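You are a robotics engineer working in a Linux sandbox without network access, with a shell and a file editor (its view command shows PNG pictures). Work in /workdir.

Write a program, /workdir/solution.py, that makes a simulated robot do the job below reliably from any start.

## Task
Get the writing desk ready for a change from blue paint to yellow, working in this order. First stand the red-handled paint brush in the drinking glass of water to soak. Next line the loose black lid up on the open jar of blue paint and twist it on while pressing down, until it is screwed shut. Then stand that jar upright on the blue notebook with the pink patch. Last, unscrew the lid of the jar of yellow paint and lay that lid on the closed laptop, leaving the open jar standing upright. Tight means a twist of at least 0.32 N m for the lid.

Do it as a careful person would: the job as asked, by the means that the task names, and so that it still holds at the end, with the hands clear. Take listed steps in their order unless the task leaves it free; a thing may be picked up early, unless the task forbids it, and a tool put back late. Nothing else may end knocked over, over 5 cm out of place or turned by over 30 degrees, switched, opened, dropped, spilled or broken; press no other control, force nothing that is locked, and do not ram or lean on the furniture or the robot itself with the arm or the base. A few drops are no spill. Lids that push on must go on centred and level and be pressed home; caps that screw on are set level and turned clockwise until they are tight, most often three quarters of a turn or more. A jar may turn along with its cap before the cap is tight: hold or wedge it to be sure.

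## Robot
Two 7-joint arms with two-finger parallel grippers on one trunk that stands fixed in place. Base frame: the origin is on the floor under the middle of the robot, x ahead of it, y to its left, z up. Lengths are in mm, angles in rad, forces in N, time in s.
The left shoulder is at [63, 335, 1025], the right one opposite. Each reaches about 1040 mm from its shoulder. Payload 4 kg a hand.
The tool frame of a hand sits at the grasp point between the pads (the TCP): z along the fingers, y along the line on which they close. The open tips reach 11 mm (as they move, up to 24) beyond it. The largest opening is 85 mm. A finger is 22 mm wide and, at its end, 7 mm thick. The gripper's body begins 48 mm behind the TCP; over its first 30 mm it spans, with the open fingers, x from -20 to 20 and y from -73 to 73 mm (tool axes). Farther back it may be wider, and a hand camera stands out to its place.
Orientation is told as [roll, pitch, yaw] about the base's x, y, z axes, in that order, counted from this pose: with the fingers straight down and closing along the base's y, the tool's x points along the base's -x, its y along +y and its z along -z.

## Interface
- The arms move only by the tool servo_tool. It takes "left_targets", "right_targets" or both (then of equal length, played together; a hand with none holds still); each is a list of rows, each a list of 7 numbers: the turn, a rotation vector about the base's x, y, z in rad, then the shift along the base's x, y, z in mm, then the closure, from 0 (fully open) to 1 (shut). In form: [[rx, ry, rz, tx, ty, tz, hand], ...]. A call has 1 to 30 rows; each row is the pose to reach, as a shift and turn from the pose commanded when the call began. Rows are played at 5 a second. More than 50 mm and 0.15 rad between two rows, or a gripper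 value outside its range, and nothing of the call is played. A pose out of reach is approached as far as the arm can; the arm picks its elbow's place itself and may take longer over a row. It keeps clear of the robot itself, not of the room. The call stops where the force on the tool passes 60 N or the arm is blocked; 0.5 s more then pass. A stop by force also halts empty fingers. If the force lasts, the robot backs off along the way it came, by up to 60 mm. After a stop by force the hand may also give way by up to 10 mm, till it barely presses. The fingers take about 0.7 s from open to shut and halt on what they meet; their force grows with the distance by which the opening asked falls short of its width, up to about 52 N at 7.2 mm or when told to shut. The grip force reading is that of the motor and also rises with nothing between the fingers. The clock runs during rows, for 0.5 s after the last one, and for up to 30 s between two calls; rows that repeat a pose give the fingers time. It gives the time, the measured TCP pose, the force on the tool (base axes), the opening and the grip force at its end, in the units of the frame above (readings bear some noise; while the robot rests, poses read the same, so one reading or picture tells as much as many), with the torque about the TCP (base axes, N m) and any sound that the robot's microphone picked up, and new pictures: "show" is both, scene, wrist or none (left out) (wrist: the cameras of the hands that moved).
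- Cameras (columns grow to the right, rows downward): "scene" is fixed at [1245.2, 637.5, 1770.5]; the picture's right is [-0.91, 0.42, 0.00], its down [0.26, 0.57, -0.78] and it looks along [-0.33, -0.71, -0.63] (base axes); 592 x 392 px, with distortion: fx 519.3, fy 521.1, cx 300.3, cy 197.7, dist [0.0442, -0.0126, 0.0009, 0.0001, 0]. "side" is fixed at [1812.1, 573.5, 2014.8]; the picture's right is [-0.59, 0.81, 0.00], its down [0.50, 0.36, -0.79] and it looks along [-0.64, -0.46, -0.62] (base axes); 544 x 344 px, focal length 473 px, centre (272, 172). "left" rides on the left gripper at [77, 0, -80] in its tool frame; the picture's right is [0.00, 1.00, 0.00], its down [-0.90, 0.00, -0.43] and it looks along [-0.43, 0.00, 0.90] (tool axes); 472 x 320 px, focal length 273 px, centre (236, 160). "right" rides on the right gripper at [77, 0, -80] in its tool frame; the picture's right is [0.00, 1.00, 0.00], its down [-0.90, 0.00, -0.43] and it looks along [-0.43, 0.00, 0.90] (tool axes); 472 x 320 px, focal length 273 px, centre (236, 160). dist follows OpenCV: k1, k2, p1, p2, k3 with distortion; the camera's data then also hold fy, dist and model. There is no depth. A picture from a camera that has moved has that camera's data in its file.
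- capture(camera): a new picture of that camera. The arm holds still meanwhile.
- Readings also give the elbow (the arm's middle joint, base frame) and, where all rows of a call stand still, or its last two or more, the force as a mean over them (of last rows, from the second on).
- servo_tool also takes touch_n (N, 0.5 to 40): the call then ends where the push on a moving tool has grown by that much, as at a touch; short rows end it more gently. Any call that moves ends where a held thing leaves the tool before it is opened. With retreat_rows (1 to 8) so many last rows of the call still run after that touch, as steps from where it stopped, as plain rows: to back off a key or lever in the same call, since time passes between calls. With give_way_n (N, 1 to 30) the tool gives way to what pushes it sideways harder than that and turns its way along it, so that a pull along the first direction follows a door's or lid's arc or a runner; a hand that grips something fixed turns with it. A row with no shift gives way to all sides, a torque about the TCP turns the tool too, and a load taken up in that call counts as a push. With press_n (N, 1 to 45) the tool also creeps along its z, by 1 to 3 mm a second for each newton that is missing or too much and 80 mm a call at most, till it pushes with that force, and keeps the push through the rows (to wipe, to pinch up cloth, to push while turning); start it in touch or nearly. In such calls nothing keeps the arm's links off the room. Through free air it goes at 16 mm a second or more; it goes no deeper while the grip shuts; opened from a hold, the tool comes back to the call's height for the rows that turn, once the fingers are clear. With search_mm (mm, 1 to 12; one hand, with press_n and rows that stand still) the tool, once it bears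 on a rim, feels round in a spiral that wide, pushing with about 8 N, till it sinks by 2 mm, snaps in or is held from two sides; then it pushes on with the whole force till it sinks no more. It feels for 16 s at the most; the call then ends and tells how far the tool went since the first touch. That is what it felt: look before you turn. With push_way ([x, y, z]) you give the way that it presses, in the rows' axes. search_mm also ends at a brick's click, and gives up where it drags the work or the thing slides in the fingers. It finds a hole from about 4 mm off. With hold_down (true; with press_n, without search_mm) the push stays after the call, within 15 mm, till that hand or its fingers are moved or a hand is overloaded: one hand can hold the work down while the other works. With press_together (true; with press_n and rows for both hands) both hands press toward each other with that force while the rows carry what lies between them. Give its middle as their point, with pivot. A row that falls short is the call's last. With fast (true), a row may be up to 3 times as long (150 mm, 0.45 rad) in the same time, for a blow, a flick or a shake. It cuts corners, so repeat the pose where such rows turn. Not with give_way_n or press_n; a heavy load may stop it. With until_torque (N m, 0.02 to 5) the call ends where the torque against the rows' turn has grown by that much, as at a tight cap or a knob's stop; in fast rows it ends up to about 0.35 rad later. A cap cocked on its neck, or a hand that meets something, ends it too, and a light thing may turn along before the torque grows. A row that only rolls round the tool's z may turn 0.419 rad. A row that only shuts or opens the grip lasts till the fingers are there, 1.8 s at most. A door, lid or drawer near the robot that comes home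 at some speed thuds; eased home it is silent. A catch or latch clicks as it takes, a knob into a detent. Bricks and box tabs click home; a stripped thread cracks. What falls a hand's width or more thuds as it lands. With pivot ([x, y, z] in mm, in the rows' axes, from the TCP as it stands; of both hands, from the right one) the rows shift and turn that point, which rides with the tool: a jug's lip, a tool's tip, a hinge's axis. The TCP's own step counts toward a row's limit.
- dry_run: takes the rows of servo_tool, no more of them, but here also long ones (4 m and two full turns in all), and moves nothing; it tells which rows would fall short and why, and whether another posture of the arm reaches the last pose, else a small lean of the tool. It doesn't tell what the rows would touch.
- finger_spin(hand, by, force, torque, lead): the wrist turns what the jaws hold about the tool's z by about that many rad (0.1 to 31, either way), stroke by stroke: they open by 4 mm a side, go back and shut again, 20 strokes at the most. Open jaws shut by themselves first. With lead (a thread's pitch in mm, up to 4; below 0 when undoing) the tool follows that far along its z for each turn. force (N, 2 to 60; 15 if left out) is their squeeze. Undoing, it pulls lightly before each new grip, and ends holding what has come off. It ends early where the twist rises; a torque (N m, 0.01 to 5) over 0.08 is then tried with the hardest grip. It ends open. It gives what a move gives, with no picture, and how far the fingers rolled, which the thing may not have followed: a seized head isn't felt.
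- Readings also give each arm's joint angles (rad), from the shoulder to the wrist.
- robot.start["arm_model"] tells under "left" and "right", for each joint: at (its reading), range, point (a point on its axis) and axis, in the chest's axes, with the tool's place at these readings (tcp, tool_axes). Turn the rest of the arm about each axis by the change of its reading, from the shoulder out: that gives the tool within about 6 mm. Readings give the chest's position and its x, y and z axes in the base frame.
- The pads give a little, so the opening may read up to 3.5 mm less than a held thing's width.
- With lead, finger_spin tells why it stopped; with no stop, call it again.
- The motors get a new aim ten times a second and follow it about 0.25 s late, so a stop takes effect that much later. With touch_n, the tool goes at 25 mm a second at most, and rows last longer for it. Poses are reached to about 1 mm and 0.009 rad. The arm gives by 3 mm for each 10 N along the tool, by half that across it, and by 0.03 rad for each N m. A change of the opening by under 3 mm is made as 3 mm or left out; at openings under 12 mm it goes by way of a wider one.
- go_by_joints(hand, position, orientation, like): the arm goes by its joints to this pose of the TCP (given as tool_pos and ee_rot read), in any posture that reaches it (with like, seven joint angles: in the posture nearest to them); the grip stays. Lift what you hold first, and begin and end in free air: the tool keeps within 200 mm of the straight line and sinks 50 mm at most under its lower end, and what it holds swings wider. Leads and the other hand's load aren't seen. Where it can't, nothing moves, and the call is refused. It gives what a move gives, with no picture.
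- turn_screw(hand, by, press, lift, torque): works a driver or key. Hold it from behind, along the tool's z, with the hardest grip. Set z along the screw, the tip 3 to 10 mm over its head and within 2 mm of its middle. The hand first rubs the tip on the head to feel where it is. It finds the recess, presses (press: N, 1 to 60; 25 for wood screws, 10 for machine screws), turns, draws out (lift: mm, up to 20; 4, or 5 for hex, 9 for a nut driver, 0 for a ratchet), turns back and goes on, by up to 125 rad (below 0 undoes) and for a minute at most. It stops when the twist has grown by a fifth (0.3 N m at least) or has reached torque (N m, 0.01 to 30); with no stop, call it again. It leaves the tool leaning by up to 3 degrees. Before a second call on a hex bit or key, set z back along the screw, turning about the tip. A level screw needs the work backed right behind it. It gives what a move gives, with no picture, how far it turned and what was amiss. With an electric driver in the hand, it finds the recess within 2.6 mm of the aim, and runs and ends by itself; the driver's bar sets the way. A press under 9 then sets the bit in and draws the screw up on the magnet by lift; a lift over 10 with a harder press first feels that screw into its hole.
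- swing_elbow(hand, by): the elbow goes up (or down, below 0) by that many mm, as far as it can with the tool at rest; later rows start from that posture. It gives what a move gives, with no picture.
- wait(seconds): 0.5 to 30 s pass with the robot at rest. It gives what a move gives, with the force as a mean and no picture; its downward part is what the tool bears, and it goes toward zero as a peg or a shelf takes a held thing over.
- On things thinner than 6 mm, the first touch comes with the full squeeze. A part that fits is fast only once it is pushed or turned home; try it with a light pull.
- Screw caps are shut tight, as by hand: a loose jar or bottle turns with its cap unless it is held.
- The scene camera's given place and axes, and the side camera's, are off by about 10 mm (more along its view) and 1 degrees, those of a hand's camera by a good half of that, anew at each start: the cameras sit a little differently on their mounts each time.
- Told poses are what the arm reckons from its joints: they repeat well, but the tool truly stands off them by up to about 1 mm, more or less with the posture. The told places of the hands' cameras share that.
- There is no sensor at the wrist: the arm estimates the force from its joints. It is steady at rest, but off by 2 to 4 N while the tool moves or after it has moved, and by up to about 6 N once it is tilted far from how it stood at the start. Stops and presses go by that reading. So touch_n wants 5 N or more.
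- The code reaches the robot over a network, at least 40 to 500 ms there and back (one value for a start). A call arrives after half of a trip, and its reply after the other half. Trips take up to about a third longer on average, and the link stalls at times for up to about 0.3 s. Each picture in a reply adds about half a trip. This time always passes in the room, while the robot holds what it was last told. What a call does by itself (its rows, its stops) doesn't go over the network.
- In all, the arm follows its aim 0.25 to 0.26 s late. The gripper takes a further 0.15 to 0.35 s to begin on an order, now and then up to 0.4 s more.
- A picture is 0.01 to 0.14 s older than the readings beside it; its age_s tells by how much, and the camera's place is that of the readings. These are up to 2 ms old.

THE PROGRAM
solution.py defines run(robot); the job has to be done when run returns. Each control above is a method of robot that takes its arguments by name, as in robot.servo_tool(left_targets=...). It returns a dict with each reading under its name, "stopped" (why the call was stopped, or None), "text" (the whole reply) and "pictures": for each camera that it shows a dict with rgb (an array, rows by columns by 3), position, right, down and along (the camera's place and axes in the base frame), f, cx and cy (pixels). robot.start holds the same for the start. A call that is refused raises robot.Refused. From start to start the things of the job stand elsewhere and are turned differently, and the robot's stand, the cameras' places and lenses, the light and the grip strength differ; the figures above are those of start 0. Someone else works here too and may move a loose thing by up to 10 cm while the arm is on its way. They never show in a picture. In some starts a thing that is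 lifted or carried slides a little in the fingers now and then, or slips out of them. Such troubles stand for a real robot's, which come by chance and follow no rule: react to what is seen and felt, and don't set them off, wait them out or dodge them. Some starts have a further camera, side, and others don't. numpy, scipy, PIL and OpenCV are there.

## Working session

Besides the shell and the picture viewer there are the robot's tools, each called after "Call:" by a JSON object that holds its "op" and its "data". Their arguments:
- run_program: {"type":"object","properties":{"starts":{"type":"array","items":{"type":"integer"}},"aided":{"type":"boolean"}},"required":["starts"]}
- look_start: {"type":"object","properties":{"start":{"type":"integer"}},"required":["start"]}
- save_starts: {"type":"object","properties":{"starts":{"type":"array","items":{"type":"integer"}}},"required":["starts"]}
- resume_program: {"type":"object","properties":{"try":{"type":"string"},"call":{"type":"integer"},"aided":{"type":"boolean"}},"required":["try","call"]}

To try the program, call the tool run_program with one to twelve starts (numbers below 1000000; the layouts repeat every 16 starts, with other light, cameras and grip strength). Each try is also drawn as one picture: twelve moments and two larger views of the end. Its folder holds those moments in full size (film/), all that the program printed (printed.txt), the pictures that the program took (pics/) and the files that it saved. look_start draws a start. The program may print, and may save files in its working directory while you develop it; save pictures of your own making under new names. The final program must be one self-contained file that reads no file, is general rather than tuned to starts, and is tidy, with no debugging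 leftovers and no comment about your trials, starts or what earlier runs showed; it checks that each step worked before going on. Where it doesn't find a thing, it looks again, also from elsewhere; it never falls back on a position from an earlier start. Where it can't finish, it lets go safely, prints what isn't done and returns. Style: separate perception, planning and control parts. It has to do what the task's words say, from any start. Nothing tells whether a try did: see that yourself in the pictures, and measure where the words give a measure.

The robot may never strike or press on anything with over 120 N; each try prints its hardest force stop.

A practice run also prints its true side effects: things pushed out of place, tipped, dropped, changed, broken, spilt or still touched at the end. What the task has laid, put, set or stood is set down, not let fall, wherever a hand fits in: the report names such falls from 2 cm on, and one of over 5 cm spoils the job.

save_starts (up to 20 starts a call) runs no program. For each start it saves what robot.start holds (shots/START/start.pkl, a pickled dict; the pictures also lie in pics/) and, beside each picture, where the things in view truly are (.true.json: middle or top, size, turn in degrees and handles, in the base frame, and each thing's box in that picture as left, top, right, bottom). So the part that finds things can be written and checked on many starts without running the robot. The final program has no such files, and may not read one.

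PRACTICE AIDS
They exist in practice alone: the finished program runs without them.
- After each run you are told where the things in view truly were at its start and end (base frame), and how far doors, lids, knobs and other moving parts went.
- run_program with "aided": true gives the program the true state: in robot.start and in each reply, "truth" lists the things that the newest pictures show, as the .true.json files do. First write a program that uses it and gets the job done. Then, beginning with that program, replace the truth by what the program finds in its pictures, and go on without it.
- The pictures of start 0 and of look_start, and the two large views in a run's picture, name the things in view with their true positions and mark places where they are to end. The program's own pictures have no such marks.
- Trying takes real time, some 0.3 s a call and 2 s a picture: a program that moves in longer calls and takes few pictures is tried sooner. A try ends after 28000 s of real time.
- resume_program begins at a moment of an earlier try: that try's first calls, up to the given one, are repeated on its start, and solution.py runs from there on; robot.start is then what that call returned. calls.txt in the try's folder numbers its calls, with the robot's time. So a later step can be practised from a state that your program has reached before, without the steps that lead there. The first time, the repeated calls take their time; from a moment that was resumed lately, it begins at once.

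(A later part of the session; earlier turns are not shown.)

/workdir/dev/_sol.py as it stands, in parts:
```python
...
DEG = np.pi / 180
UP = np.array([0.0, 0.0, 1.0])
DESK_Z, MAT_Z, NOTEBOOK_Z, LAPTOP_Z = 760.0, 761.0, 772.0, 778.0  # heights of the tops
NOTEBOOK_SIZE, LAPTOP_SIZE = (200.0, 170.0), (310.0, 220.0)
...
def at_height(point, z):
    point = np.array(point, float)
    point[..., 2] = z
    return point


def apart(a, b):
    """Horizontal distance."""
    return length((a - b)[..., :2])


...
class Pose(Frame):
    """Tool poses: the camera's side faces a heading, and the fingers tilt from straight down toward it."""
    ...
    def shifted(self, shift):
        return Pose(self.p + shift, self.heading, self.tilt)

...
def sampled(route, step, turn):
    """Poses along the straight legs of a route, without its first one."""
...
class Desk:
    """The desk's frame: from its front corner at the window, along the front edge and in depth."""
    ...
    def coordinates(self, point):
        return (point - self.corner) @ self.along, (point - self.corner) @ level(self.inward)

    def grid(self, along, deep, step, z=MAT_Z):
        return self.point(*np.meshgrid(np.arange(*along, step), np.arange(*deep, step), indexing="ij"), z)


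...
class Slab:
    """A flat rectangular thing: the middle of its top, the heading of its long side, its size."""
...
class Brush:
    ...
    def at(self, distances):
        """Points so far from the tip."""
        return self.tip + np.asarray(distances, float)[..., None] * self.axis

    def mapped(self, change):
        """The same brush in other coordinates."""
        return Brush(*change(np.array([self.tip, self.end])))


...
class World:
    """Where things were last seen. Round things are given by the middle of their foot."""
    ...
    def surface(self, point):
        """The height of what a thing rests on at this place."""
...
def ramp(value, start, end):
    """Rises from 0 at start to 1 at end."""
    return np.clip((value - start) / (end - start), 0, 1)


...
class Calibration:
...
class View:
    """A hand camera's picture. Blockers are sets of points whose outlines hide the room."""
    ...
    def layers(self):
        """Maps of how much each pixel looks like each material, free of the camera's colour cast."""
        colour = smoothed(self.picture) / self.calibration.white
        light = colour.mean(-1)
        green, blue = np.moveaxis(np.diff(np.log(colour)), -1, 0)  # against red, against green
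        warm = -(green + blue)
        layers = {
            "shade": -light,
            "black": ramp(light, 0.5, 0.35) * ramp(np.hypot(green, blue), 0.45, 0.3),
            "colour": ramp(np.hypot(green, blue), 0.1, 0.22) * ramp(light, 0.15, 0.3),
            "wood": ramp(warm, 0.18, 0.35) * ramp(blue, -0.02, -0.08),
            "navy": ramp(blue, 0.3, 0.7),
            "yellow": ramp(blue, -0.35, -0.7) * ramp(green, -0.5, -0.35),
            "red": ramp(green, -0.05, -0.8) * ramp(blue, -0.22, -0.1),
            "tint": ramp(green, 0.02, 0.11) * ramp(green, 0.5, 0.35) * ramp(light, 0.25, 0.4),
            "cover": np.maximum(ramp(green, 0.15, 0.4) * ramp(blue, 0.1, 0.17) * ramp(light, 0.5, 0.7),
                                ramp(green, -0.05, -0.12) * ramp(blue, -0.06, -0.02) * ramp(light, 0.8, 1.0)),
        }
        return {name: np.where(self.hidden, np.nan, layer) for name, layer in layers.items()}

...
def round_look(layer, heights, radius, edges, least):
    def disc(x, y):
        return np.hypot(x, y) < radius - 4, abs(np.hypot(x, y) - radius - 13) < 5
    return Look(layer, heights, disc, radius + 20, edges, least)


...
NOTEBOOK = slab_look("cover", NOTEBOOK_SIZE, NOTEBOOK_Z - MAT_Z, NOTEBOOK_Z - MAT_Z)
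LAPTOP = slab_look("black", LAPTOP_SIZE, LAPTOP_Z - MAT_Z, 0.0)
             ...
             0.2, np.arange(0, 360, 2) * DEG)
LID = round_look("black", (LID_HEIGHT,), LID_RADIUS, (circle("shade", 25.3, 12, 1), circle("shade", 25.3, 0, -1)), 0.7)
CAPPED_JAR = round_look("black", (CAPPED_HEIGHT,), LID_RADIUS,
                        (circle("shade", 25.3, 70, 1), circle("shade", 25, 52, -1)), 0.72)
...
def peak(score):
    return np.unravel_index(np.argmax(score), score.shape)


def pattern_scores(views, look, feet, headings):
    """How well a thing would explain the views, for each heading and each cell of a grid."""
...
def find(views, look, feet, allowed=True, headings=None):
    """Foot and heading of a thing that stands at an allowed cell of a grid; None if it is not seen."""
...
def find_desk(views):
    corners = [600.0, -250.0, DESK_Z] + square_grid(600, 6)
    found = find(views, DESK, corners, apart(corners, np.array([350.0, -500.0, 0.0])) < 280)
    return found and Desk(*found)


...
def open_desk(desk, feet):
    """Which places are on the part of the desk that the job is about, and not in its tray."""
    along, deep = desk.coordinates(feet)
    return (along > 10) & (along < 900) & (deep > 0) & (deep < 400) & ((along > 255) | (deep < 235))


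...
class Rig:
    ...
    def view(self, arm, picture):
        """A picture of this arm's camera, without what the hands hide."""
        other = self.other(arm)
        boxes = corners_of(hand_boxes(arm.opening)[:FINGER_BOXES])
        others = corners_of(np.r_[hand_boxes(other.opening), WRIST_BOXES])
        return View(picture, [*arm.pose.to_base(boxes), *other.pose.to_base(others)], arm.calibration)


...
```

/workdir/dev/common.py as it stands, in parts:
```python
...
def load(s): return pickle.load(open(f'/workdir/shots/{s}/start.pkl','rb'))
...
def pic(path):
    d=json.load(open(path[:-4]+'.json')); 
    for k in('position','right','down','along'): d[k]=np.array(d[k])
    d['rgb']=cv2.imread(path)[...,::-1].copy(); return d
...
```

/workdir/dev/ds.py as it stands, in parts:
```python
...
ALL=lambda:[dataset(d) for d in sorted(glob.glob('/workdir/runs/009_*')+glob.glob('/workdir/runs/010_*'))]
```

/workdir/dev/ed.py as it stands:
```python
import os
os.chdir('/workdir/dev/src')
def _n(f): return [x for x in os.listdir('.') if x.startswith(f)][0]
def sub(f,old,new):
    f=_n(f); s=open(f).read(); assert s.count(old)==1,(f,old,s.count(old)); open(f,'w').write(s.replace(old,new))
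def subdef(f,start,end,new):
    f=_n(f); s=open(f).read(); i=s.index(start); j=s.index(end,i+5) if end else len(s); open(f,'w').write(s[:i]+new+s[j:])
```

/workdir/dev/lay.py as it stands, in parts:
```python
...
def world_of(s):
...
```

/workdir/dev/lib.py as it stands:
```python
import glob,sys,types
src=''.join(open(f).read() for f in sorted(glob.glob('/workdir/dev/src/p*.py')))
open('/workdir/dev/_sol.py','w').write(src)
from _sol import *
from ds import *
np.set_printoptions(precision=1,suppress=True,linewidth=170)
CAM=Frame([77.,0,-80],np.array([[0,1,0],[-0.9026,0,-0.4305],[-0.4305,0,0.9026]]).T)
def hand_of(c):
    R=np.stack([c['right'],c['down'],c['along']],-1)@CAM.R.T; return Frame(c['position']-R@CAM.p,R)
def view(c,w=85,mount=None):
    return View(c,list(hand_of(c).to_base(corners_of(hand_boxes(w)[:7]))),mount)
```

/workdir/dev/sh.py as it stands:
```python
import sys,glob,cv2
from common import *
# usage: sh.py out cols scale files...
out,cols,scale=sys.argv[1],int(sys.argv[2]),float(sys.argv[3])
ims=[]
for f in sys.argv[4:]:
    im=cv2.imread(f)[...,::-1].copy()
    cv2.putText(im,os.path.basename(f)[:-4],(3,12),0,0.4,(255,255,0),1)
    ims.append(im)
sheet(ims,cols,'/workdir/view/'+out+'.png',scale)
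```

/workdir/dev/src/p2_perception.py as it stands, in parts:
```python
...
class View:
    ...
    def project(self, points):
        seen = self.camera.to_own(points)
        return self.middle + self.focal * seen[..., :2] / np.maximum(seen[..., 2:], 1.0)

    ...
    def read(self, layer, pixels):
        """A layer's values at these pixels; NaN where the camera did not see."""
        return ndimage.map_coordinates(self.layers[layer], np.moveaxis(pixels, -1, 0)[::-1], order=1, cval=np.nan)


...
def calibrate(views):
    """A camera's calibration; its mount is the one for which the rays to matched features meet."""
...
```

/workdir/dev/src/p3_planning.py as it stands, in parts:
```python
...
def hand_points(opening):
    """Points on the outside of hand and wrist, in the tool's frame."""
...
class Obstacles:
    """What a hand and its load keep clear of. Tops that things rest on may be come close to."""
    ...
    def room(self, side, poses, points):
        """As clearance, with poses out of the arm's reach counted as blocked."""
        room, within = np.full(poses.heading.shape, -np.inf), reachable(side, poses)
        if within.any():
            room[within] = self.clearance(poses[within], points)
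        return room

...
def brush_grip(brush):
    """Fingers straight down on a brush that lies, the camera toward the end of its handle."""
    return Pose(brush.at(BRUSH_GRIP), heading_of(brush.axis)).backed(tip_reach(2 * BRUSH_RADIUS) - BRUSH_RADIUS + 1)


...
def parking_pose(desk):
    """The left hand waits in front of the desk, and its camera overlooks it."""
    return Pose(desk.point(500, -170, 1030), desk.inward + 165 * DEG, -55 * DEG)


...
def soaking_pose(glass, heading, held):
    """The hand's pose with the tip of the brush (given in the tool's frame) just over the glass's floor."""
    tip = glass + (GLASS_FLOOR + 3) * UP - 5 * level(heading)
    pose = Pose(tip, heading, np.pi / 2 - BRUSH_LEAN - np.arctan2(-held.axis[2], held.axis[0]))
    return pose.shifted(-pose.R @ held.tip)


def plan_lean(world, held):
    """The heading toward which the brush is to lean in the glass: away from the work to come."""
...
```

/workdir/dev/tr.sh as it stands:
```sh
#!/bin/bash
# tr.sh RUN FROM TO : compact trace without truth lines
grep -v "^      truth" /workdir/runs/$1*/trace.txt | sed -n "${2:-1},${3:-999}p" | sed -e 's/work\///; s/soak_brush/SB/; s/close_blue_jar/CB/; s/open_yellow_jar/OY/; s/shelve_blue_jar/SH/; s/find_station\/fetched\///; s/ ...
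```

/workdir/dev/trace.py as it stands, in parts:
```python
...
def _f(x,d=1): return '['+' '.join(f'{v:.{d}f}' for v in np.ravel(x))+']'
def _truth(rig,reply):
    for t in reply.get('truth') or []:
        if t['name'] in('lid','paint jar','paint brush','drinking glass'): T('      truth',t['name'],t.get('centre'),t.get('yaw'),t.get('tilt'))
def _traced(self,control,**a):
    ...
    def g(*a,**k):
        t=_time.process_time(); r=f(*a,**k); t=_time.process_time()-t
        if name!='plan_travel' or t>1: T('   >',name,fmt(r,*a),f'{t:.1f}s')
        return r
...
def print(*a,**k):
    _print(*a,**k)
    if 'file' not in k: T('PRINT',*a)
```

```bash
cd /workdir; W=190 dev/tr.sh 015_start7 1 400 | grep -v "survey/" | sed -n '12,200p'
```

```text
12 get_ready/look left
13 26.9 get_ready/move L 3  [585.4 -57.4 1030.2] h120.0 t-54.9 w85.3 F [1 -1 -2] Tz [-0.14] oTz [-0.05] 
14 get_ready/look left
   > calibrate [-0.4 -3.0 -11.6 2.1 -12.7 4.2] 0.4s
   > calibrate [4.6 -1.2 7.9 -7.6 -7.3 -6.0] 0.7s
   > find_things {'yellow_jar'} glass [717.6 -435.5 761.0] blue_jar [654.1 -310.6 761.0] yellow_jar [786.4 -234.4 761.0] lid [616.3 -389.0 761.0] brush [469.4 -531.9 776.2][0.72 -0.70 0.00] 
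28 54.0 SB/take_brush/open_to R 2  [825.4 -228.2 1080.3] h14.8 t51.9 w25.9 F [-0 -0 1] Tz [-0.06] oTz [-0.46] 
29 58.9 SB/take_brush/travel/move R 19  [509.3 -570.4 886.9] h-44.2 t-0.1 w25.9 F [-1 1 0] Tz [-0.04] oTz [-0.34] 
30 SB/take_brush/look right
   > find_brush_again [467.9 -530.6 776.2][0.71 -0.70 0.00] 0.1s
31 61.6 SB/take_brush/move R 8  [506.0 -569.4 809.8] h-44.7 t-0.2 w25.9 F [-1 0 0] Tz [-0.06] oTz [-0.27] 
32 62.4 SB/take_brush/move R 1  [508.2 -568.8 810.0] h-44.7 t0.2 w25.9 F [-0 0 -0] Tz [-0.07] oTz [-0.28] 
33 63.4 SB/take_brush/move R 1  [506.2 -569.3 809.0] h-44.7 t0.2 w25.9 F [0 0 -1] Tz [-0.13] oTz [-0.27] 
34 64.7 SB/take_brush/move R 3  [506.6 -569.2 797.6] h-44.7 t0.2 w25.9 F [1 -1 -1] Tz [0.13] oTz [-0.27] 
35 66.5 SB/take_brush/grasp/open_to R 2  [506.8 -569.3 797.3] h-45.1 t-0.1 w8.6 F [0 -2 0] Tz [0.04] oTz [-0.26] 
36 68.4 SB/take_brush/move R 6  [507.1 -569.0 858.2] h-44.6 t-0.1 w8.6 F [-1 -1 -1] Tz [-0.12] oTz [-0.27] 
37 72.5 SB/stand_brush/travel/move R 15  [737.1 -440.8 1087.4] h-15.1 t75.0 w8.6 F [-0 0 0] Tz [-0.05] oTz [-0.30] 
38 SB/stand_brush/watch_glass/look left
   > glass_change 0.005 0.0s
   > find_held_brush [-176.7 0.0 25.7][1.00 0.00 -0.03] expected [-175.0 -0.0 21.3] 0.6s
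39 75.3 SB/stand_brush/move R 5  [731.7 -450.4 1089.9] h-44.8 t73.4 w8.6 F [0 -2 1] Tz [-0.05] oTz [-0.54] 
40 81.9 SB/stand_brush R 29 {'touch_n': 7} [732.7 -450.6 948.8] h-45.3 t73.6 w8.6 F [-1 -2 2] Tz [0.25] oTz [-0.44] 
41 SB/stand_brush/watch_glass/look left
   > glass_change 0.077 0.0s
42 83.8 SB/stand_brush/release/open_to R 2  [732.8 -450.5 949.0] h-45.3 t73.6 w26.3 F [-0 -2 2] Tz [0.24] oTz [-0.43] 
43 86.2 SB/stand_brush/release/move R 8  [671.1 -389.0 974.4] h-45.1 t73.4 w26.3 F [1 -1 1] Tz [-0.24] oTz [-0.43] 
   > find_things {'yellow_jar'} glass [718.1 -435.0 761.0] blue_jar [654.3 -310.6 761.0] yellow_jar [786.4 -234.2 761.0] lid [616.6 -388.7 761.0] brush [738.7 -458.8 878.4][0.34 -0.26 0.90] 
57 109.4 CB/hold_jar/open_to R 2  [837.1 -229.4 1080.2] h14.9 t52.1 w66.2 F [1 1 1] Tz [-0.04] oTz [-0.36] 
58 112.4 CB/hold_jar/travel/move R 11  [653.9 -310.7 932.0] h-10.0 t0.0 w66.2 F [-0 0 1] Tz [-0.22] oTz [-0.44] 
59 113.9 CB/hold_jar/open_to L 2  [585.6 -57.1 1030.1] h119.9 t-54.8 w78.5 F [4 -1 -2] Tz [-0.45] oTz [-0.22] 
60 118.1 CB/hold_jar/travel/move L 13  [572.6 -256.9 794.9] h147.1 t-85.1 w78.5 F [4 3 -4] Tz [-0.63] oTz [-0.17] 
61 CB/hold_jar/look_again/look right
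   > find_again blue_jar [655.0 -310.8 761.0] 0.0s
62 121.2 CB/hold_jar/move L 9  [648.3 -306.8 788.7] h146.8 t-85.1 w78.5 F [4 1 -2] Tz [-0.45] oTz [-0.17] 
63 123.4 CB/hold_jar/grasp/open_to L 2  [647.9 -307.1 789.0] h146.6 t-85.1 w59.8 F [4 1 -2] Tz [-0.45] oTz [-0.17] 
64 CB/hold_jar/look_again/look right
   > find_again blue_jar [655.7 -309.9 761.0] 0.0s
65 124.8 CB/take/open_to R 2  [654.0 -310.5 932.1] h-10.0 t0.0 w66.2 F [0 1 1] Tz [-0.16] oTz [-0.44] 
66 127.9 CB/take/travel/move R 11  [616.8 -388.9 873.8] h-70.1 t-0.1 w66.2 F [1 -1 1] Tz [-0.19] oTz [-0.40] 
67 CB/take/look_again/look right
   > find_again lid [616.6 -389.5 761.0] 0.0s
68 130.9 CB/take/move R 9  [616.3 -389.5 783.9] h-70.0 t-0.1 w66.2 F [-1 0 0] Tz [-0.21] oTz [-0.42] 
69 133.2 CB/take/grasp/open_to R 2  [616.8 -389.7 784.4] h-70.0 t-0.0 w50.0 F [0 -0 0] Tz [-0.08] oTz [-0.43] 
70 138.6 CB/travel/move R 23  [655.1 -310.0 871.4] h50.0 t-0.1 w50.0 F [-0 -0 1] Tz [-0.10] oTz [-0.32] 
71 139.6 CB/seat_lid/move R 1  [656.6 -309.7 863.1] h50.0 t-0.1 w50.0 F [0 0 1] Tz [0.01] oTz [-0.33] 
72 140.4 CB/seat_lid/move R 1  [655.5 -309.3 863.2] h50.0 t-0.1 w50.0 F [1 0 1] Tz [0.01] oTz [-0.32] 
73 141.3 CB/seat_lid/move R 1  [655.1 -310.7 861.9] h50.0 t-0.1 w50.0 F [1 1 1] Tz [0.01] oTz [-0.33] 
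74 144.3 CB/seat_lid/touch_down/creep R 17 {'touch_n': 6.0} [655.5 -309.8 852.0] h50.0 t-0.1 w50.0 F [-0 1 0] Tz [-0.05] oTz [-0.40] @ 11: TOUCH
75 145.7 CB/seat_lid/touch_down/creep R 10 {'touch_n': 6.0} [655.7 -309.5 852.0] h50.0 t-0.1 w50.0 F [-1 0 -0] Tz [-0.13] oTz [-0.29] @ 4: TOUCH
76 152.0 CB/seat_lid R 2 {'press_n': 10, 'search_mm': 6} [653.4 -308.7 844.4] h50.4 t0.1 w50.0 F [-0 -1 2] Tz [-0.30] oTz [-0.57] @ 2: it sank and bears again, or is held from two sides; the
77 158.0 CB/screw_on/twist R 27 {'press_n': 10, 'push_way': [-0.0, -0.0, -1.0], 'until_torque': 0.4} [655.8 -308.5 843.6] h-13.8 t0.5 w50.0 F [-0 -2 -1] Tz [-0.26] oTz [-0.70] @ 15: TORQUE
78 159.4 CB/screw_on/regrip_lid/open_to R 2  [655.8 -307.6 843.5] h-13.8 t0.5 w60.8 F [0 -2 -2] Tz [-0.18] oTz [-0.63] 
79 162.6 CB/screw_on/regrip_lid/move R 12  [656.1 -310.1 842.2] h50.2 t-0.1 w60.8 F [-0 -1 1] Tz [-0.02] oTz [-0.55] 
80 164.7 CB/screw_on/regrip_lid/grasp/open_to R 2  [655.2 -309.1 842.9] h50.2 t-0.1 w50.8 F [-2 2 2] Tz [-0.23] oTz [-0.67] 
81 171.4 CB/screw_on/twist R 24 {'press_n': 10, 'push_way': [-0.0, -0.0, -1.0], 'until_torque': 0.55} [656.2 -308.6 842.5] h16.0 t-0.2 w50.8 F [-5 3 11] Tz [-0.13] oTz [-0.54] 
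82 174.0 CB/screw_on/regrip_lid/open_to R 2  [655.2 -308.3 842.7] h16.0 t-0.1 w61.6 F [-1 -1 1] Tz [-0.21] oTz [-0.37] 
83 175.9 CB/screw_on/regrip_lid/move R 6  [657.3 -312.3 836.3] h49.7 t0.1 w61.6 F [-1 -1 1] Tz [-0.13] oTz [-0.38] 
84 176.9 CB/screw_on/regrip_lid/move R 1  [655.4 -309.3 842.8] h50.2 t0.0 w61.6 F [-1 -0 2] Tz [-0.10] oTz [-0.39] 
85 178.6 CB/screw_on/regrip_lid/grasp/open_to R 2  [655.3 -309.2 842.8] h50.2 t-0.1 w50.4 F [-3 -1 3] Tz [-0.04] oTz [-0.54] 
86 184.7 CB/screw_on/twist R 27 {'press_n': 10, 'push_way': [-0.0, -0.0, -1.0], 'until_torque': 0.4} [656.8 -308.1 841.6] h-69.6 t0.0 w50.4 F [-5 3 10] Tz [-0.05] oTz [-0.52] 
87 187.8 CB/screw_on/regrip_lid/open_to R 2  [655.6 -307.8 841.9] h-69.6 t0.3 w61.2 F [-1 -1 0] Tz [-0.07] oTz [-0.29] 
88 192.1 CB/screw_on/regrip_lid/move R 18  [656.7 -312.4 835.8] h49.5 t-0.4 w61.2 F [2 -2 1] Tz [-0.21] oTz [-0.38] 
89 193.0 CB/screw_on/regrip_lid/move R 1  [656.1 -309.9 843.2] h49.9 t-0.1 w61.2 F [-0 -2 -0] Tz [-0.35] oTz [-0.37] 
90 195.0 CB/screw_on/regrip_lid/grasp/open_to R 2  [655.6 -309.4 843.2] h50.0 t-0.1 w50.8 F [-4 0 4] Tz [-0.22] oTz [-0.17] 
91 198.5 CB/screw_on/twist R 27 {'press_n': 10, 'push_way': [-0.0, -0.0, -1.0], 'until_torque': 0.4} [655.8 -309.3 842.8] h19.5 t0.0 w50.8 F [0 -1 0] Tz [-0.49] oTz [-0.10] @ 8: TORQUE
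92 200.0 CB/screw_on/regrip_lid/open_to R 2  [655.5 -309.0 841.8] h19.7 t0.0 w61.6 F [1 -1 0] Tz [-0.20] oTz [-0.62] 
93 202.0 CB/screw_on/regrip_lid/move R 6  [656.2 -310.0 843.6] h50.2 t-0.1 w61.6 F [-1 -1 0] Tz [-0.18] oTz [-0.61] 
94 204.4 CB/screw_on/regrip_lid/grasp/open_to R 2  [655.9 -309.5 843.8] h50.1 t0.1 w50.4 F [-2 0 5] Tz [-0.18] oTz [-0.34] 
95 208.7 CB/screw_on/twist R 24 {'press_n': 10, 'push_way': [-0.0, -0.0, -1.0], 'until_torque': 0.55} [655.9 -310.1 843.9] h39.0 t0.0 w50.4 F [2 -1 2] Tz [-0.32] oTz [0.02] @ 9: TORQUE
96 210.4 CB/release/open_to R 2  [655.9 -310.0 844.1] h39.0 t0.0 w66.2 F [2 -1 2] Tz [-0.25] oTz [-0.11] 
97 212.7 CB/release/move R 8  [656.0 -310.0 934.4] h39.0 t0.1 w66.2 F [-0 -2 0] Tz [-0.16] oTz [-0.11] 
98 214.2 CB/free_jar/open_to L 2  [651.3 -305.4 788.9] h145.8 t-84.4 w78.1 F [2 2 -4] Tz [-0.34] oTz [-0.16] 
99 216.6 CB/free_jar/move L 8  [577.2 -255.5 797.7] h145.8 t-84.4 w78.1 F [6 1 -2] Tz [-0.52] oTz [-0.16] 
100 220.6 CB/free_jar/travel/move L 13  [599.1 -56.3 1029.9] h119.7 t-54.9 w78.1 F [3 -1 -2] Tz [-0.13] oTz [0.02] 
101 221.6 CB/free_jar/jump L 0  [598.9 -56.5 1029.7] h119.8 t-55.0 w78.1 F [3 1 -4] Tz [-0.31] oTz [0.02] 
102 222.5 CB/free_jar/jump/move L 1  [597.9 -56.1 1030.1] h119.7 t-55.0 w78.1 F [3 -0 -2] Tz [-0.37] oTz [0.02] 
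   > find_things {'yellow_jar', 'blue_jar'} glass [718.4 -435.0 761.0] blue_jar [657.9 -308.7 761.0] yellow_jar [786.7 -234.4 761.0] lid None brush [738.6 -458.2 877.4][0.34 -0.29 0.90] nb [
   > plan_carry blue_jar jar_grip h-10 t0 lift16 to [558.4 -526.2 772.0] 5.5s
116 251.7 SH/carry/take/open_to R 2  [836.6 -230.4 1080.2] h14.9 t51.9 w78.5 F [1 -1 1] Tz [0.20] oTz [-0.14] 
117 254.8 SH/carry/take/travel/move R 11  [658.7 -308.0 887.8] h-10.3 t0.2 w78.5 F [-1 -2 1] Tz [-0.01] oTz [-0.14] 
118 SH/carry/take/look_again/look right
   > find_again blue_jar [658.1 -309.0 761.0] 0.0s
119 257.6 SH/carry/take/move R 9  [658.2 -308.7 797.6] h-9.8 t0.2 w78.5 F [0 -2 2] Tz [-0.14] oTz [-0.14] 
120 259.8 SH/carry/take/grasp/open_to R 2  [658.2 -309.0 798.0] h-9.7 t-0.2 w59.0 F [1 -0 2] Tz [-0.07] oTz [-0.14] 
121 266.5 SH/carry/move R 30  [558.5 -407.7 814.1] h24.8 t0.2 w59.0 F [0 -0 -0] Tz [-0.07] oTz [-0.21] 
122 270.2 SH/carry/move R 15  [558.0 -526.0 824.2] h34.9 t0.1 w59.0 F [-2 -0 -2] Tz [-0.32] oTz [-0.14] 
123 273.7 SH/carry/touch_down/creep R 15 {'touch_n': 6.0} [558.1 -525.9 808.8] h34.9 t0.1 w59.0 F [-3 1 2] Tz [0.16] oTz [-0.14] @ 14: TOUCH
124 275.2 SH/carry/release/open_to R 2  [558.1 -525.8 808.8] h34.9 t-0.0 w78.5 F [-3 1 2] Tz [0.15] oTz [-0.15] 
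125 277.5 SH/carry/release/move R 8  [557.8 -526.0 899.0] h34.9 t0.1 w78.5 F [-1 -1 0] Tz [-0.26] oTz [-0.14] 
   > find_things set() glass [718.1 -435.3 761.0] blue_jar None yellow_jar None lid None brush [738.4 -458.5 877.4][0.34 -0.29 0.90] nb [542.1 -540.5 772.0] lap [998.8 -318.6 778.0] 1.9s
   > find_things set() glass [718.0 -435.1 761.0] blue_jar None yellow_jar None lid None brush [738.2 -458.3 877.4][0.34 -0.29 0.90] nb [541.8 -540.2 772.0] lap [998.5 -318.9 778.0] 2.3s
PRINT Stopping: there is no sign of the blue jar and the yellow jar and the lid.
PRINT Not done: lay the yellow jar's lid on the laptop.
```

View /workdir/runs/015_start7/film.png

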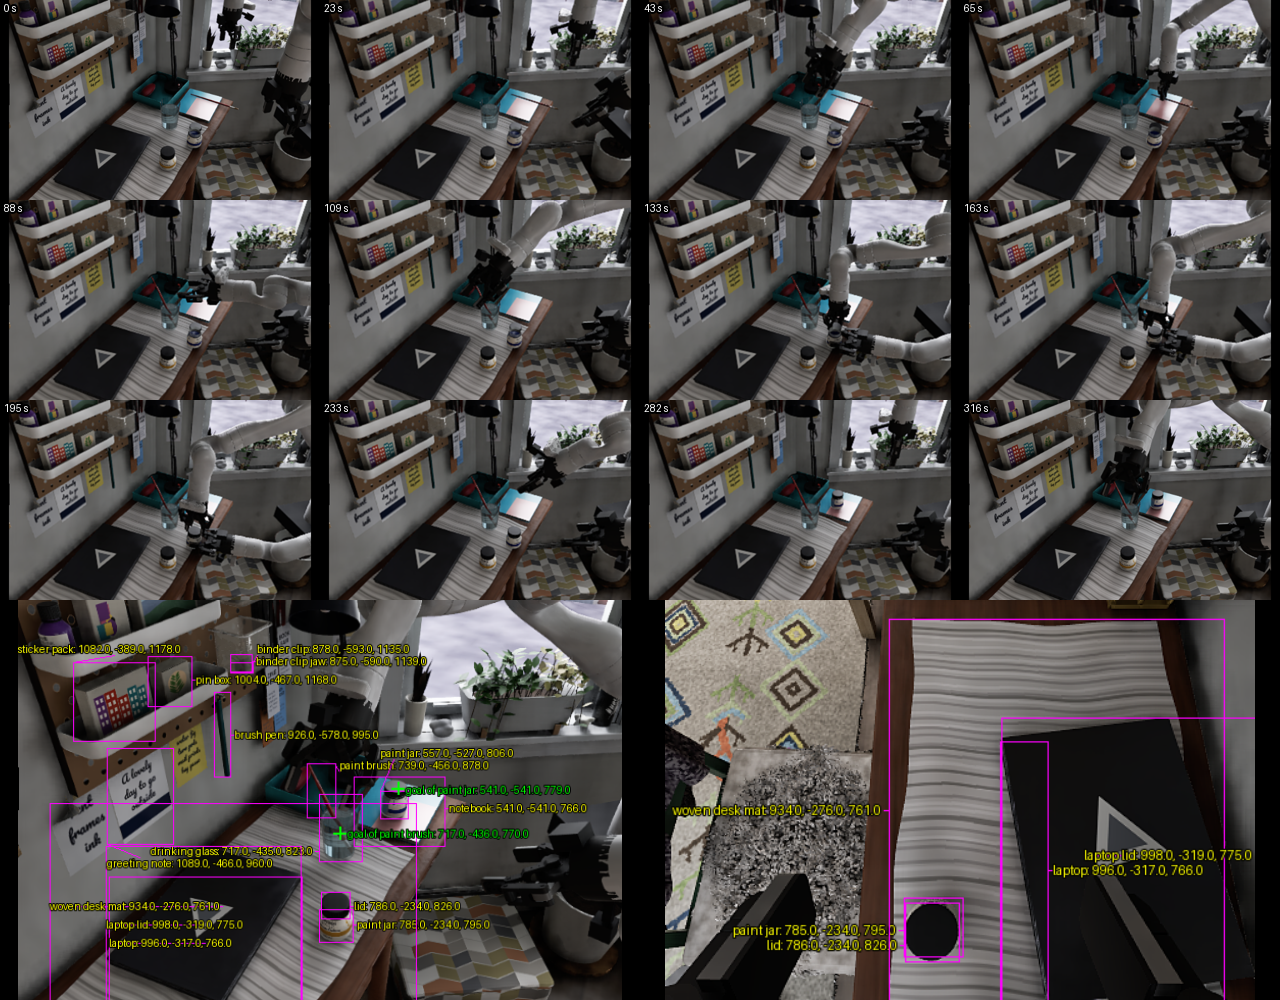

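```bash
cd /workdir; grep -n "truth lid\|screw_on/twist\|seat_lid" runs/015_start7/trace.txt | cut -c1-90 | awk '{$1="";print}' | uniq | tail -22; F=$(ls runs/015_start7/pics/*right.png | tail -10); cd dev; python3 sh.py a 3 1 $(for f in $F; do echo ../$f; done | head -6); W=200 ./tr.sh 015_start15 1 400 | grep -v "survey/" | sed -n '28,44p'
```

```text
 truth lid [657.0, -309.0, 826.0] -5.0 0
 truth lid [786.0, -234.0, 826.0] 135.0 1
 truth lid [657.0, -309.0, 826.0] -5.0 0
 truth lid [786.0, -234.0, 826.0] 135.0 1
 truth lid [657.0, -309.0, 826.0] -5.0 0
 truth lid [786.0, -234.0, 826.0] 135.0 1
 truth lid [657.0, -309.0, 826.0] -5.0 0
 truth lid [786.0, -234.0, 826.0] 135.0 1
 truth lid [657.0, -309.0, 826.0] -5.0 0
 truth lid [786.0, -234.0, 826.0] 135.0 1
 truth lid [557.0, -527.0, 837.0] 40.0 0
 truth lid [786.0, -234.0, 826.0] 135.0 1
 truth lid [557.0, -527.0, 837.0] 40.0 0
 truth lid [786.0, -234.0, 826.0] 135.0 1
 truth lid [557.0, -527.0, 837.0] 40.0 0
 truth lid [786.0, -234.0, 826.0] 135.0 1
 truth lid [557.0, -527.0, 837.0] 40.0 0
 truth lid [786.0, -234.0, 826.0] 135.0 1
 truth lid [557.0, -527.0, 837.0] 40.0 0
 truth lid [786.0, -234.0, 826.0] 135.0 1
 truth lid [557.0, -527.0, 837.0] 40.0 0
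 truth lid [786.0, -234.0, 826.0] 135.0 1
36 73.6 SB/carry/release/move R 8  [723.7 -284.5 889.4] h-10.0 t0.0 w78.8 F [-2 0 0] Tz [-0.20] oTz [-0.20] 
   > find_things {'yellow_jar'} glass [829.6 -444.1 761.0] blue_jar [723.9 -283.0 761.0] yellow_jar [820.4 -197.1 761.0] lid [650.7 -351.8 761.0] brush [503.8 -494.6 776.2][0.71 -0.70 0.00] nb [576.6 
50 100.9 SB/take_brush/open_to R 2  [871.7 -192.9 1080.6] h14.8 t51.9 w26.4 F [-1 0 0] Tz [-0.23] oTz [-0.23] 
51 105.6 SB/take_brush/travel/move R 19  [542.8 -534.0 887.3] h-44.6 t-0.3 w26.4 F [-3 1 -0] Tz [-0.03] oTz [-0.09] 
52 SB/take_brush/look right
   > find_brush_again [503.0 -493.1 776.2][0.71 -0.71 0.00] 0.1s
53 108.3 SB/take_brush/move R 8  [541.9 -531.1 809.6] h-45.0 t0.3 w26.4 F [-1 -0 3] Tz [0.15] oTz [-0.07] 
54 109.2 SB/take_brush/move R 1  [542.8 -532.2 810.1] h-45.1 t-0.1 w26.4 F [-1 1 1] Tz [0.08] oTz [-0.08] 
55 110.1 SB/take_brush/move R 1  [541.5 -531.8 808.7] h-45.0 t-0.1 w26.4 F [-1 0 1] Tz [0.14] oTz [-0.08] 
56 111.4 SB/take_brush/move R 3  [542.0 -532.1 797.7] h-45.0 t-0.1 w26.4 F [-2 -1 2] Tz [-0.06] oTz [-0.07] 
57 113.1 SB/take_brush/grasp/open_to R 2  [542.0 -532.1 797.7] h-45.1 t0.3 w8.8 F [-3 -0 1] Tz [-0.11] oTz [-0.09] 
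58 114.7 SB/take_brush/move R 5  [541.6 -532.1 858.0] h-45.0 t0.1 w8.8 F [-0 1 -0] Tz [0.00] oTz [-0.06] 
PRINT While trying to stand the brush in the glass: there is no free way for the right hand.
59 122.7 let_go/touch_down/creep R 30 {'touch_n': 6.0} [541.3 -531.9 813.0] h-45.0 t-0.2 w8.8 F [-1 0 3] Tz [0.17] oTz [-0.08] 
60 126.6 let_go/touch_down/creep R 16 {'touch_n': 6.0} [542.9 -531.7 797.1] h-45.1 t0.3 w8.0 F [-2 0 2] Tz [0.00] oTz [-0.10] @ 16: TOUCH
61 128.1 let_go/release/open_to R 2  [541.9 -531.5 797.1] h-45.1 t0.3 w23.6 F [-2 -0 1] Tz [-0.03] oTz [-0.10] 
62 130.6 let_go/release/move R 8  [542.1 -531.8 887.7] h-45.0 t0.1 w23.6 F [-2 1 -0] Tz [-0.11] oTz [-0.09] 
```

View /workdir/view/a.png

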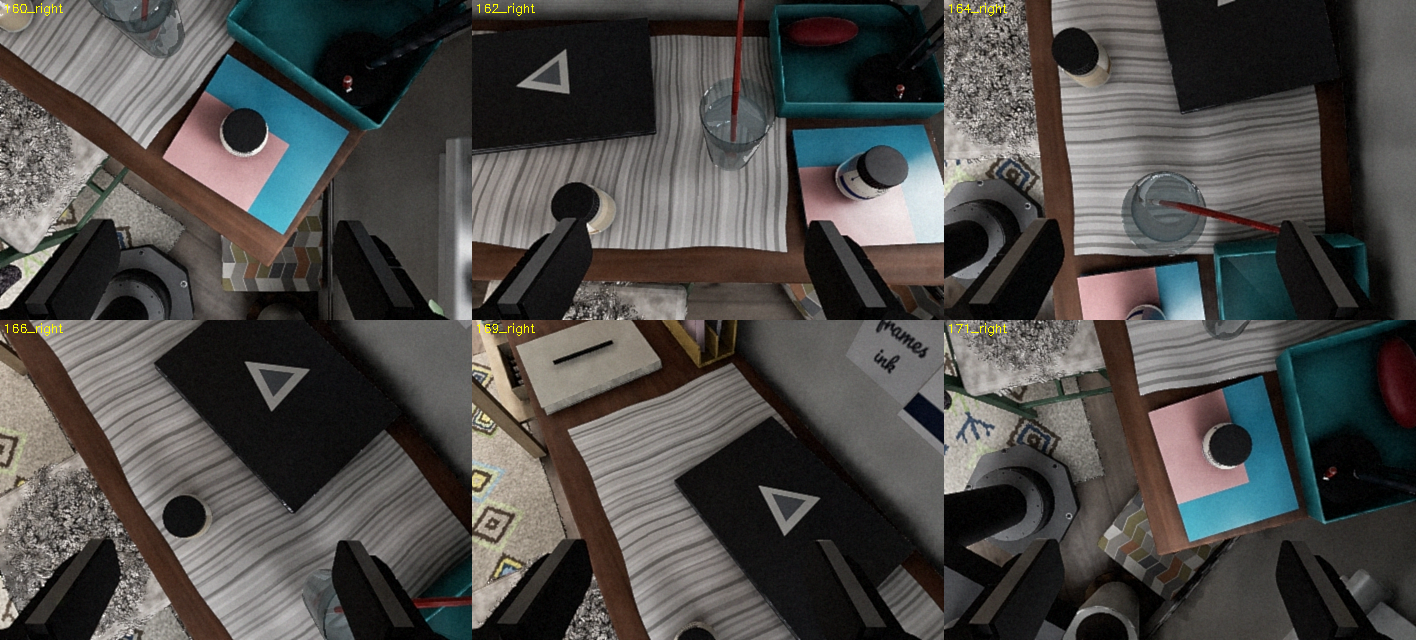

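```bash
cd /workdir/dev; cat > t9.py <<'E'
from lay import *
from common import *
P=lambda n:pic(f'/workdir/runs/015_start7/pics/{n}_right.png')
N=('160','162','164','166','169')
cal=calibrate([view(P(n)) for n in N]); print(cal)
V=[view(P(n),85,cal) for n in N]
for p in ([557,-527,844],[786,-234,833],[950,-300,778],[700,-330,761],[500,-520,772],[560,-600,772]):
    print(p,[np.round(-v.read('shade',v.project(np.array([p],float)))[0],2) for v in V])
W=world_of(15); W.blue_jar=np.array([723.9,-283,761]); park=(parking_pose(W.desk),85); O=Obstacles(W,('brush',),park)
held=W.brush.mapped(brush_grip(W.brush).to_own); lean=plan_lean(W,held); print(lean/DEG)
s=Pose([541.6,-532.1,858.0],-45*DEG,0); g=soaking_pose(W.glass,max(lean,-15*DEG),held).shifted(140*UP); pts=np.r_[hand_points(9),held.at(np.linspace(0,240,25))]
print(g.p,W.desk.coordinates(g.p),O.room('right',s,pts),O.room('right',g,pts))
P=sampled([s,s.shifted([-70,0,110]),g.shifted([-180,0,0]),g],30,0.2); print(O.room('right',P,pts))
E
python3 t9.py; grep -n "truth lid\|screw_on/twist\|seat_lid\|CB/release/move" ../runs/015_start7/trace.txt | grep -v "786.0" | cut -c1-90 | awk '{$1="";print}' | uniq | head -22; python3 - <<'E'
import json
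for t in json.load(open('/workdir/shots/15/pics/000_scene.true.json'))['things']:
    print(t['name'],t.get('centre',t.get('top')),t.get('size'),t.get('yaw'))
E
```

```text
Calibration(mount=array([ 4.6,  0.1,  9. , -6. , -6.4, -4.5]), white=array([123.5, 120.3, 117.8], dtype=float32))
[557, -527, 844] [np.float32(0.28), np.float32(0.67), np.float32(nan), np.float32(nan), np.float32(nan)]
[786, -234, 833] [np.float32(nan), np.float32(0.15), np.float32(0.19), np.float32(0.16), np.float32(nan)]
[950, -300, 778] [np.float32(nan), np.float32(0.16), np.float32(0.18), np.float32(0.18), np.float32(0.15)]
[700, -330, 761] [np.float32(1.35), np.float32(1.38), np.float32(1.39), np.float32(1.32), np.float32(nan)]
[500, -520, 772] [np.float32(1.49), np.float32(1.95), np.float32(nan), np.float32(nan), np.float32(nan)]
[560, -600, 772] [np.float32(0.99), np.float32(0.65), np.float32(nan), np.float32(nan), np.float32(nan)]
-35.0
[ 849.1 -450.1 1087.5] (np.float64(352.60026844175275), np.float64(288.5524570759287)) 20.0 5.1598052978515625
[ 11.9  12.7  20.   20.   20.   20.   20.   20.   20.   20.   20.   18.9  17.3  16.7   4.2 -13.7 -17.4 -12.7  -7.5   5.2]
 truth lid [615.0, -389.0, 769.0] 135.0 0
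 139.6 work/close_blue_jar/seat_lid/move R 1 [656.6 -309.7 863.1] h50.0 t-0.1 w50.0
 140.4 work/close_blue_jar/seat_lid/move R 1 [655.5 -309.3 863.2] h50.0 t-0.1 w50.0
 141.3 work/close_blue_jar/seat_lid/move R 1 [655.1 -310.7 861.9] h50.0 t-0.1 w50.0
 144.3 work/close_blue_jar/seat_lid/touch_down/creep R 17 {'touch_n': 6.0} [655.5 -3
 145.7 work/close_blue_jar/seat_lid/touch_down/creep R 10 {'touch_n': 6.0} [655.7 -3
 152.0 work/close_blue_jar/seat_lid R 2 {'press_n': 10, 'search_mm': 6} [653.4 -308.
 158.0 work/close_blue_jar/screw_on/twist R 27 {'press_n': 10, 'push_way': [-0.0, -0
 171.4 work/close_blue_jar/screw_on/twist R 24 {'press_n': 10, 'push_way': [-0.0, -0
 184.7 work/close_blue_jar/screw_on/twist R 27 {'press_n': 10, 'push_way': [-0.0, -0
 198.5 work/close_blue_jar/screw_on/twist R 27 {'press_n': 10, 'push_way': [-0.0, -0
 208.7 work/close_blue_jar/screw_on/twist R 24 {'press_n': 10, 'push_way': [-0.0, -0
 truth lid [657.0, -309.0, 826.0] -5.0 0
 truth lid [557.0, -527.0, 837.0] 40.0 0
paint brush [504.0, -497.0, 776.0] [9.0, 8.0, 240.0] -135.0
water glass [830.0, -445.0, 770.0] [46.0, 46.0] -127.0
paint jar [752.0, -317.0, 795.0] [60.0, 60.0, 68.0] -34.0
notebook [576.0, -506.0, 766.0] [170.0, 200.0, 12.0] 138.0
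paint jar [821.0, -198.0, 795.0] [60.0, 60.0, 68.0] 135.0
laptop [1061.0, -293.0, 766.0] [310.0, 220.0, 10.0] -135.0
desk lamp arm [657.0, -702.0, 1034.0] None None
desk lamp switch [633.0, -634.0, 795.0] None None
potted snake plant [410.0, -812.0, 895.0] [62.0, 61.0, 220.0] 135.0
desk lamp [653.0, -660.0, 789.0] [100.0, 100.0, 50.0] 135.0
charm drawing [603.0, -843.0, 1009.0] [78.0, 130.0, 1.0] 171.0
stone [340.0, -778.0, 807.0] [60.0, 40.0, 44.0] 171.0
desk lamp head [719.0, -646.0, 1223.0] None None
charm drawing [602.0, -843.0, 1145.0] [78.0, 130.0, 1.0] 171.0
lid [651.0, -353.0, 769.0] [51.0, 51.0, 14.0] 135.0
desk tray [721.0, -644.0, 783.0] [190.0, 240.0, 45.0] 135.0
```

```bash
cd /workdir/dev; cat ds.py t7.py
```

```text
from common import *
def dataset(d):
    D=pickle.load(open(d+'/data.pkl','rb')); fs=[f for f in sorted(glob.glob(d+'/pics/*.png')) if '/000_' not in f]
    shots=[dict(tag=t,side=s,w=w,pic=pic(f),file=f) for (t,s,w,_),f in zip(D['data'],fs)]
    T=[t for x in D['data'] for t in x[3]]
    def find(n,f=lambda t:True): return [t for t in T if t['name']==n and f(t)][-1]
    tr=dict(blue=find('paint jar',lambda t:abs(t['yaw']-135)>.5),yellow=find('paint jar',lambda t:abs(t['yaw']-135)<=.5),lid=find('lid',lambda t:t['centre'][2]<790),cap=find('lid',lambda t:t['centre'][2]>790),glass=find('drinking glass'),laptop=find('laptop'),notebook=find('notebook'),brush=find('paint brush'))
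    start={k:pic(f'{d}/pics/000_{k}.png') for k in('left','right','scene')}
    return dict(shots=shots,truth=tr,corner=D['corner'],start=start,name=d.split('start')[-1])
ALL=lambda:[dataset(d) for d in sorted(glob.glob('/workdir/runs/009_*')+glob.glob('/workdir/runs/010_*'))]
from lib import *
import time
for D in ALL():
    R=[s for s in D['shots'] if s['side']=='right']; T=D['truth']; C=lambda k:np.array(T[k]['centre'])
    raw=[view(D['start']['right'])]+[view(s['pic'],s['w']) for s in R[:6]]
    m=calibrate(raw); V=[view(s['pic'],s['w'],m) for s in R]; t=time.time()
    W=find_things(V[1:6],World(find_desk(V[:6])))
    print(D['name'],set(W.capped),*[(getattr(W,n)-C(k))[:2] for n,k in(('lid','lid'),('glass','glass'),('blue_jar','blue'),('yellow_jar','yellow'))],W.brush.at(120)-C('brush'),round(time.time()-t,1))
```

```bash
cd /workdir/dev; cat >> trace.py <<'E'
import pickle as _pk
_ft=find_things; _k=[0]; _seen=[]
def _plain(x):
    import dataclasses
    return {f.name:_plain(getattr(x,f.name)) for f in dataclasses.fields(x)} if dataclasses.is_dataclass(x) else x
def find_things(views,before):
    w=_ft(views,before); _k[0]+=1
    _pk.dump(dict(views=[({**v.picture,'rgb':cv2.imencode('.png',v.picture['rgb'])[1]},[np.float32(b) for b in v.blockers]) for v in views],cal=_plain(views[0].calibration),before=_plain(before),after=_plain(w),truth=[t for x in _seen[-len(views):] for t in x]),open(f'survey{_k[0]:02d}.pkl','wb'))
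    return w
E
python3 - <<'E'
s=open('/workdir/dev/trace.py').read()
s=s.replace("def _truth(rig,reply):\n","_last=set()\ndef _truth(rig,reply):\n    _seen.append(reply.get('truth') or [])\n")
s=s.replace("""        if t['name'] in('lid','paint jar','paint brush','drinking glass'): T('      truth',t['name'],t.get('centre'),t.get('yaw'),t.get('tilt'))""","""        k=(t['name'],str(t.get('centre')),t.get('yaw'),t.get('tilt'))
        if t['name'] in('lid','paint jar','paint brush','drinking glass','notebook','laptop') and k not in _last: _last.add(k); T('      truth',*k)""")
open('/workdir/dev/trace.py','w').write(s)
E
cat > cases.py <<'E'
from lib import *
import _sol
def world_from(d):
    d=dict(d); d['desk']=Desk(**d['desk'])
    for k,c in(('notebook',Slab),('laptop',Slab),('brush',Brush)): d[k]=d[k] and c(**d[k])
    return World(**d)
def case(f):
    D=pickle.load(open(f,'rb')); cal=Calibration(**D['cal'])
    V=[View({**p,'rgb':cv2.imdecode(p['rgb'],1)},b,cal) for p,b in D['views']]
    return dict(name=f.split('runs/')[-1][:-4],views=V,before=world_from(D['before']),after=world_from(D['after']),truth=D['truth'])
def old_cases():
    f='/workdir/dev/old_cases.pkl'
    if not os.path.exists(f):
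        out=[]
        for D in ALL():
            R=[s for s in D['shots'] if s['side']=='right']; raw=[view(D['start']['right'])]+[view(s['pic'],s['w']) for s in R[:6]]
            m=calibrate(raw); V=[view(s['pic'],s['w'],m) for s in R]; k=find_desk(V[:6])
            out.append((D['name'],[(s['pic'],s['w']) for s in R[1:6]],(m.mount,m.white),(k.corner,k.inward),list(D['truth'].values())))
        P=[pic(f'/workdir/runs/015_start7/pics/{n}_right.png') for n in('160','162','164','166','169')]; m=calibrate([view(p) for p in P]); k=find_desk([view(p,85,m) for p in P])
        out.append(('sheen',[(p,85) for p in P],(m.mount,m.white),(k.corner,k.inward),[dict(name='lid',centre=[557,-527,837]),dict(name='lid',centre=[786,-234,826]),dict(name='drinking glass',centre=[717,-435,823]),dict(name='paint jar',centre=[557,-527,806]),dict(name='paint jar',centre=[786,-234,795])]))
        pickle.dump(out,open(f,'wb'))
    for n,P,m,k,T in pickle.load(open(f,'rb')):
        yield dict(name=n,views=[view(p,w,Calibration(*m)) for p,w in P],before=World(Desk(*k)),truth=T)
def margins(c,looks):
    W=World(c['before'].desk); V=c['views']
    for name,look,size,h in(('notebook',NOTEBOOK,NOTEBOOK_SIZE,NOTEBOOK_Z),('laptop',LAPTOP,LAPTOP_SIZE,LAPTOP_Z)):
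        s=c.get('after') and getattr(c['after'],name)
        if not s:
            f=find(V,look,W.desk.grid((-100,1100),(-100,460),6)); s=f and Slab(at_height(f[0],h),f[1],size)
        setattr(W,name,s)
    feet=W.desk.grid((-40,960),(-40,460),3); feet[...,2]=W.surface(feet); ok=open_desk(W.desk,feet)
    T={(t['name'],tuple(t['centre'])):t for t in c['truth'] if 'centre' in t}.values(); C=lambda n,g=lambda p:True:[np.array(t['centre'],float) for t in T if t['name']==n and g(t['centre'])]
    caps=C('lid',lambda p:p[2]>810); opens=[j for j in C('paint jar') if not any(apart(j,k)<10 for k in caps)]
    tr={'CAPPED_JAR':caps,'LID':C('lid',lambda p:p[2]<782),'GLASS':C('drinking glass'),'BLUE_JAR':opens if len(caps)<2 and caps and caps[0][2]<830 else [],'YELLOW_JAR':opens if caps and len(caps)==1 and caps[0][2]>830 else []}
    o=''
    for n in looks:
        S=pattern_scores(V,getattr(_sol,n),feet,[0.])[0]*ok; far=np.ones(S.shape,bool)
        for p in tr[n]+(opens if n in('CAPPED_JAR','LID') else [])+(caps if n=='LID' else []): far&=apart(feet,p)>50
        F=S*far; o+=f' {n[:4]} '+'/'.join(f'{S[apart(feet,p)<6].max():.2f}' for p in tr[n])+f' x{F.max():.2f}@'+'%d,%d'%W.desk.coordinates(feet[peak(F)])
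    return c['name'][-18:]+o
E
cat > t9.py <<'E'
from cases import *
for c in old_cases(): print(margins(c,['CAPPED_JAR','LID']))
E
python3 t9.py; python3 - <<'E'
import sys; sys.path.insert(0,'/workdir/dev')
from ed import *
sub('p2','"black": ramp(light, 0.5, 0.35) * ramp(np.hypot(green, blue), 0.45, 0.3),','"black": ramp(light, 0.5, 0.35) * ramp(np.hypot(green, blue), 0.45, 0.3),\n            "dark": ramp(light, 1.0, 0.4) * ramp(np.hypot(green, blue), 0.45, 0.3),')
sub('p2','LID = round_look("black"','LID = round_look("dark"'); sub('p2','JAR = round_look("black"','JAR = round_look("dark"')
E
python3 t9.py
```

```text
9 CAPP 0.97 x0.58@896,395 LID 0.98 x0.53@800,311
112 CAPP 0.97 x0.56@272,398 LID 0.96 x0.58@266,367
131 CAPP 0.98 x0.50@674,113 LID 0.96 x0.53@694,110
150 CAPP 0.92 x0.53@815,218 LID 0.97 x0.52@866,239
167 CAPP 0.97 x0.53@698,320 LID 0.96 x0.53@707,191
186 CAPP 0.97 x0.54@833,172 LID 0.97 x0.54@731,137
204 CAPP 0.98 x0.54@841,272 LID 0.98 x0.52@898,302
221 CAPP 0.95 x0.55@749,287 LID 0.97 x0.51@611,73
239 CAPP 0.96 x0.55@893,398 LID 0.97 x0.53@479,233
sheen CAPP 0.48/0.99 x0.60@887,398 LID  x0.54@707,191
9 CAPP 0.81 x0.54@890,398 LID 0.94 x0.58@269,371
112 CAPP 0.79 x0.53@770,227 LID 0.92 x0.58@269,367
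131 CAPP 0.86 x0.54@806,128 LID 0.91 x0.53@268,371
150 CAPP 0.75 x0.52@887,398 LID 0.92 x0.61@266,367
167 CAPP 0.83 x0.55@883,398 LID 0.90 x0.49@710,187
186 CAPP 0.83 x0.53@833,169 LID 0.92 x0.53@266,368
204 CAPP 0.81 x0.50@839,134 LID 0.92 x0.52@268,368
221 CAPP 0.74 x0.52@890,398 LID 0.92 x0.57@269,371
239 CAPP 0.81 x0.56@884,398 LID 0.92 x0.53@268,370
sheen CAPP 0.71/0.86 x0.51@880,397 LID  x0.54@269,371
```

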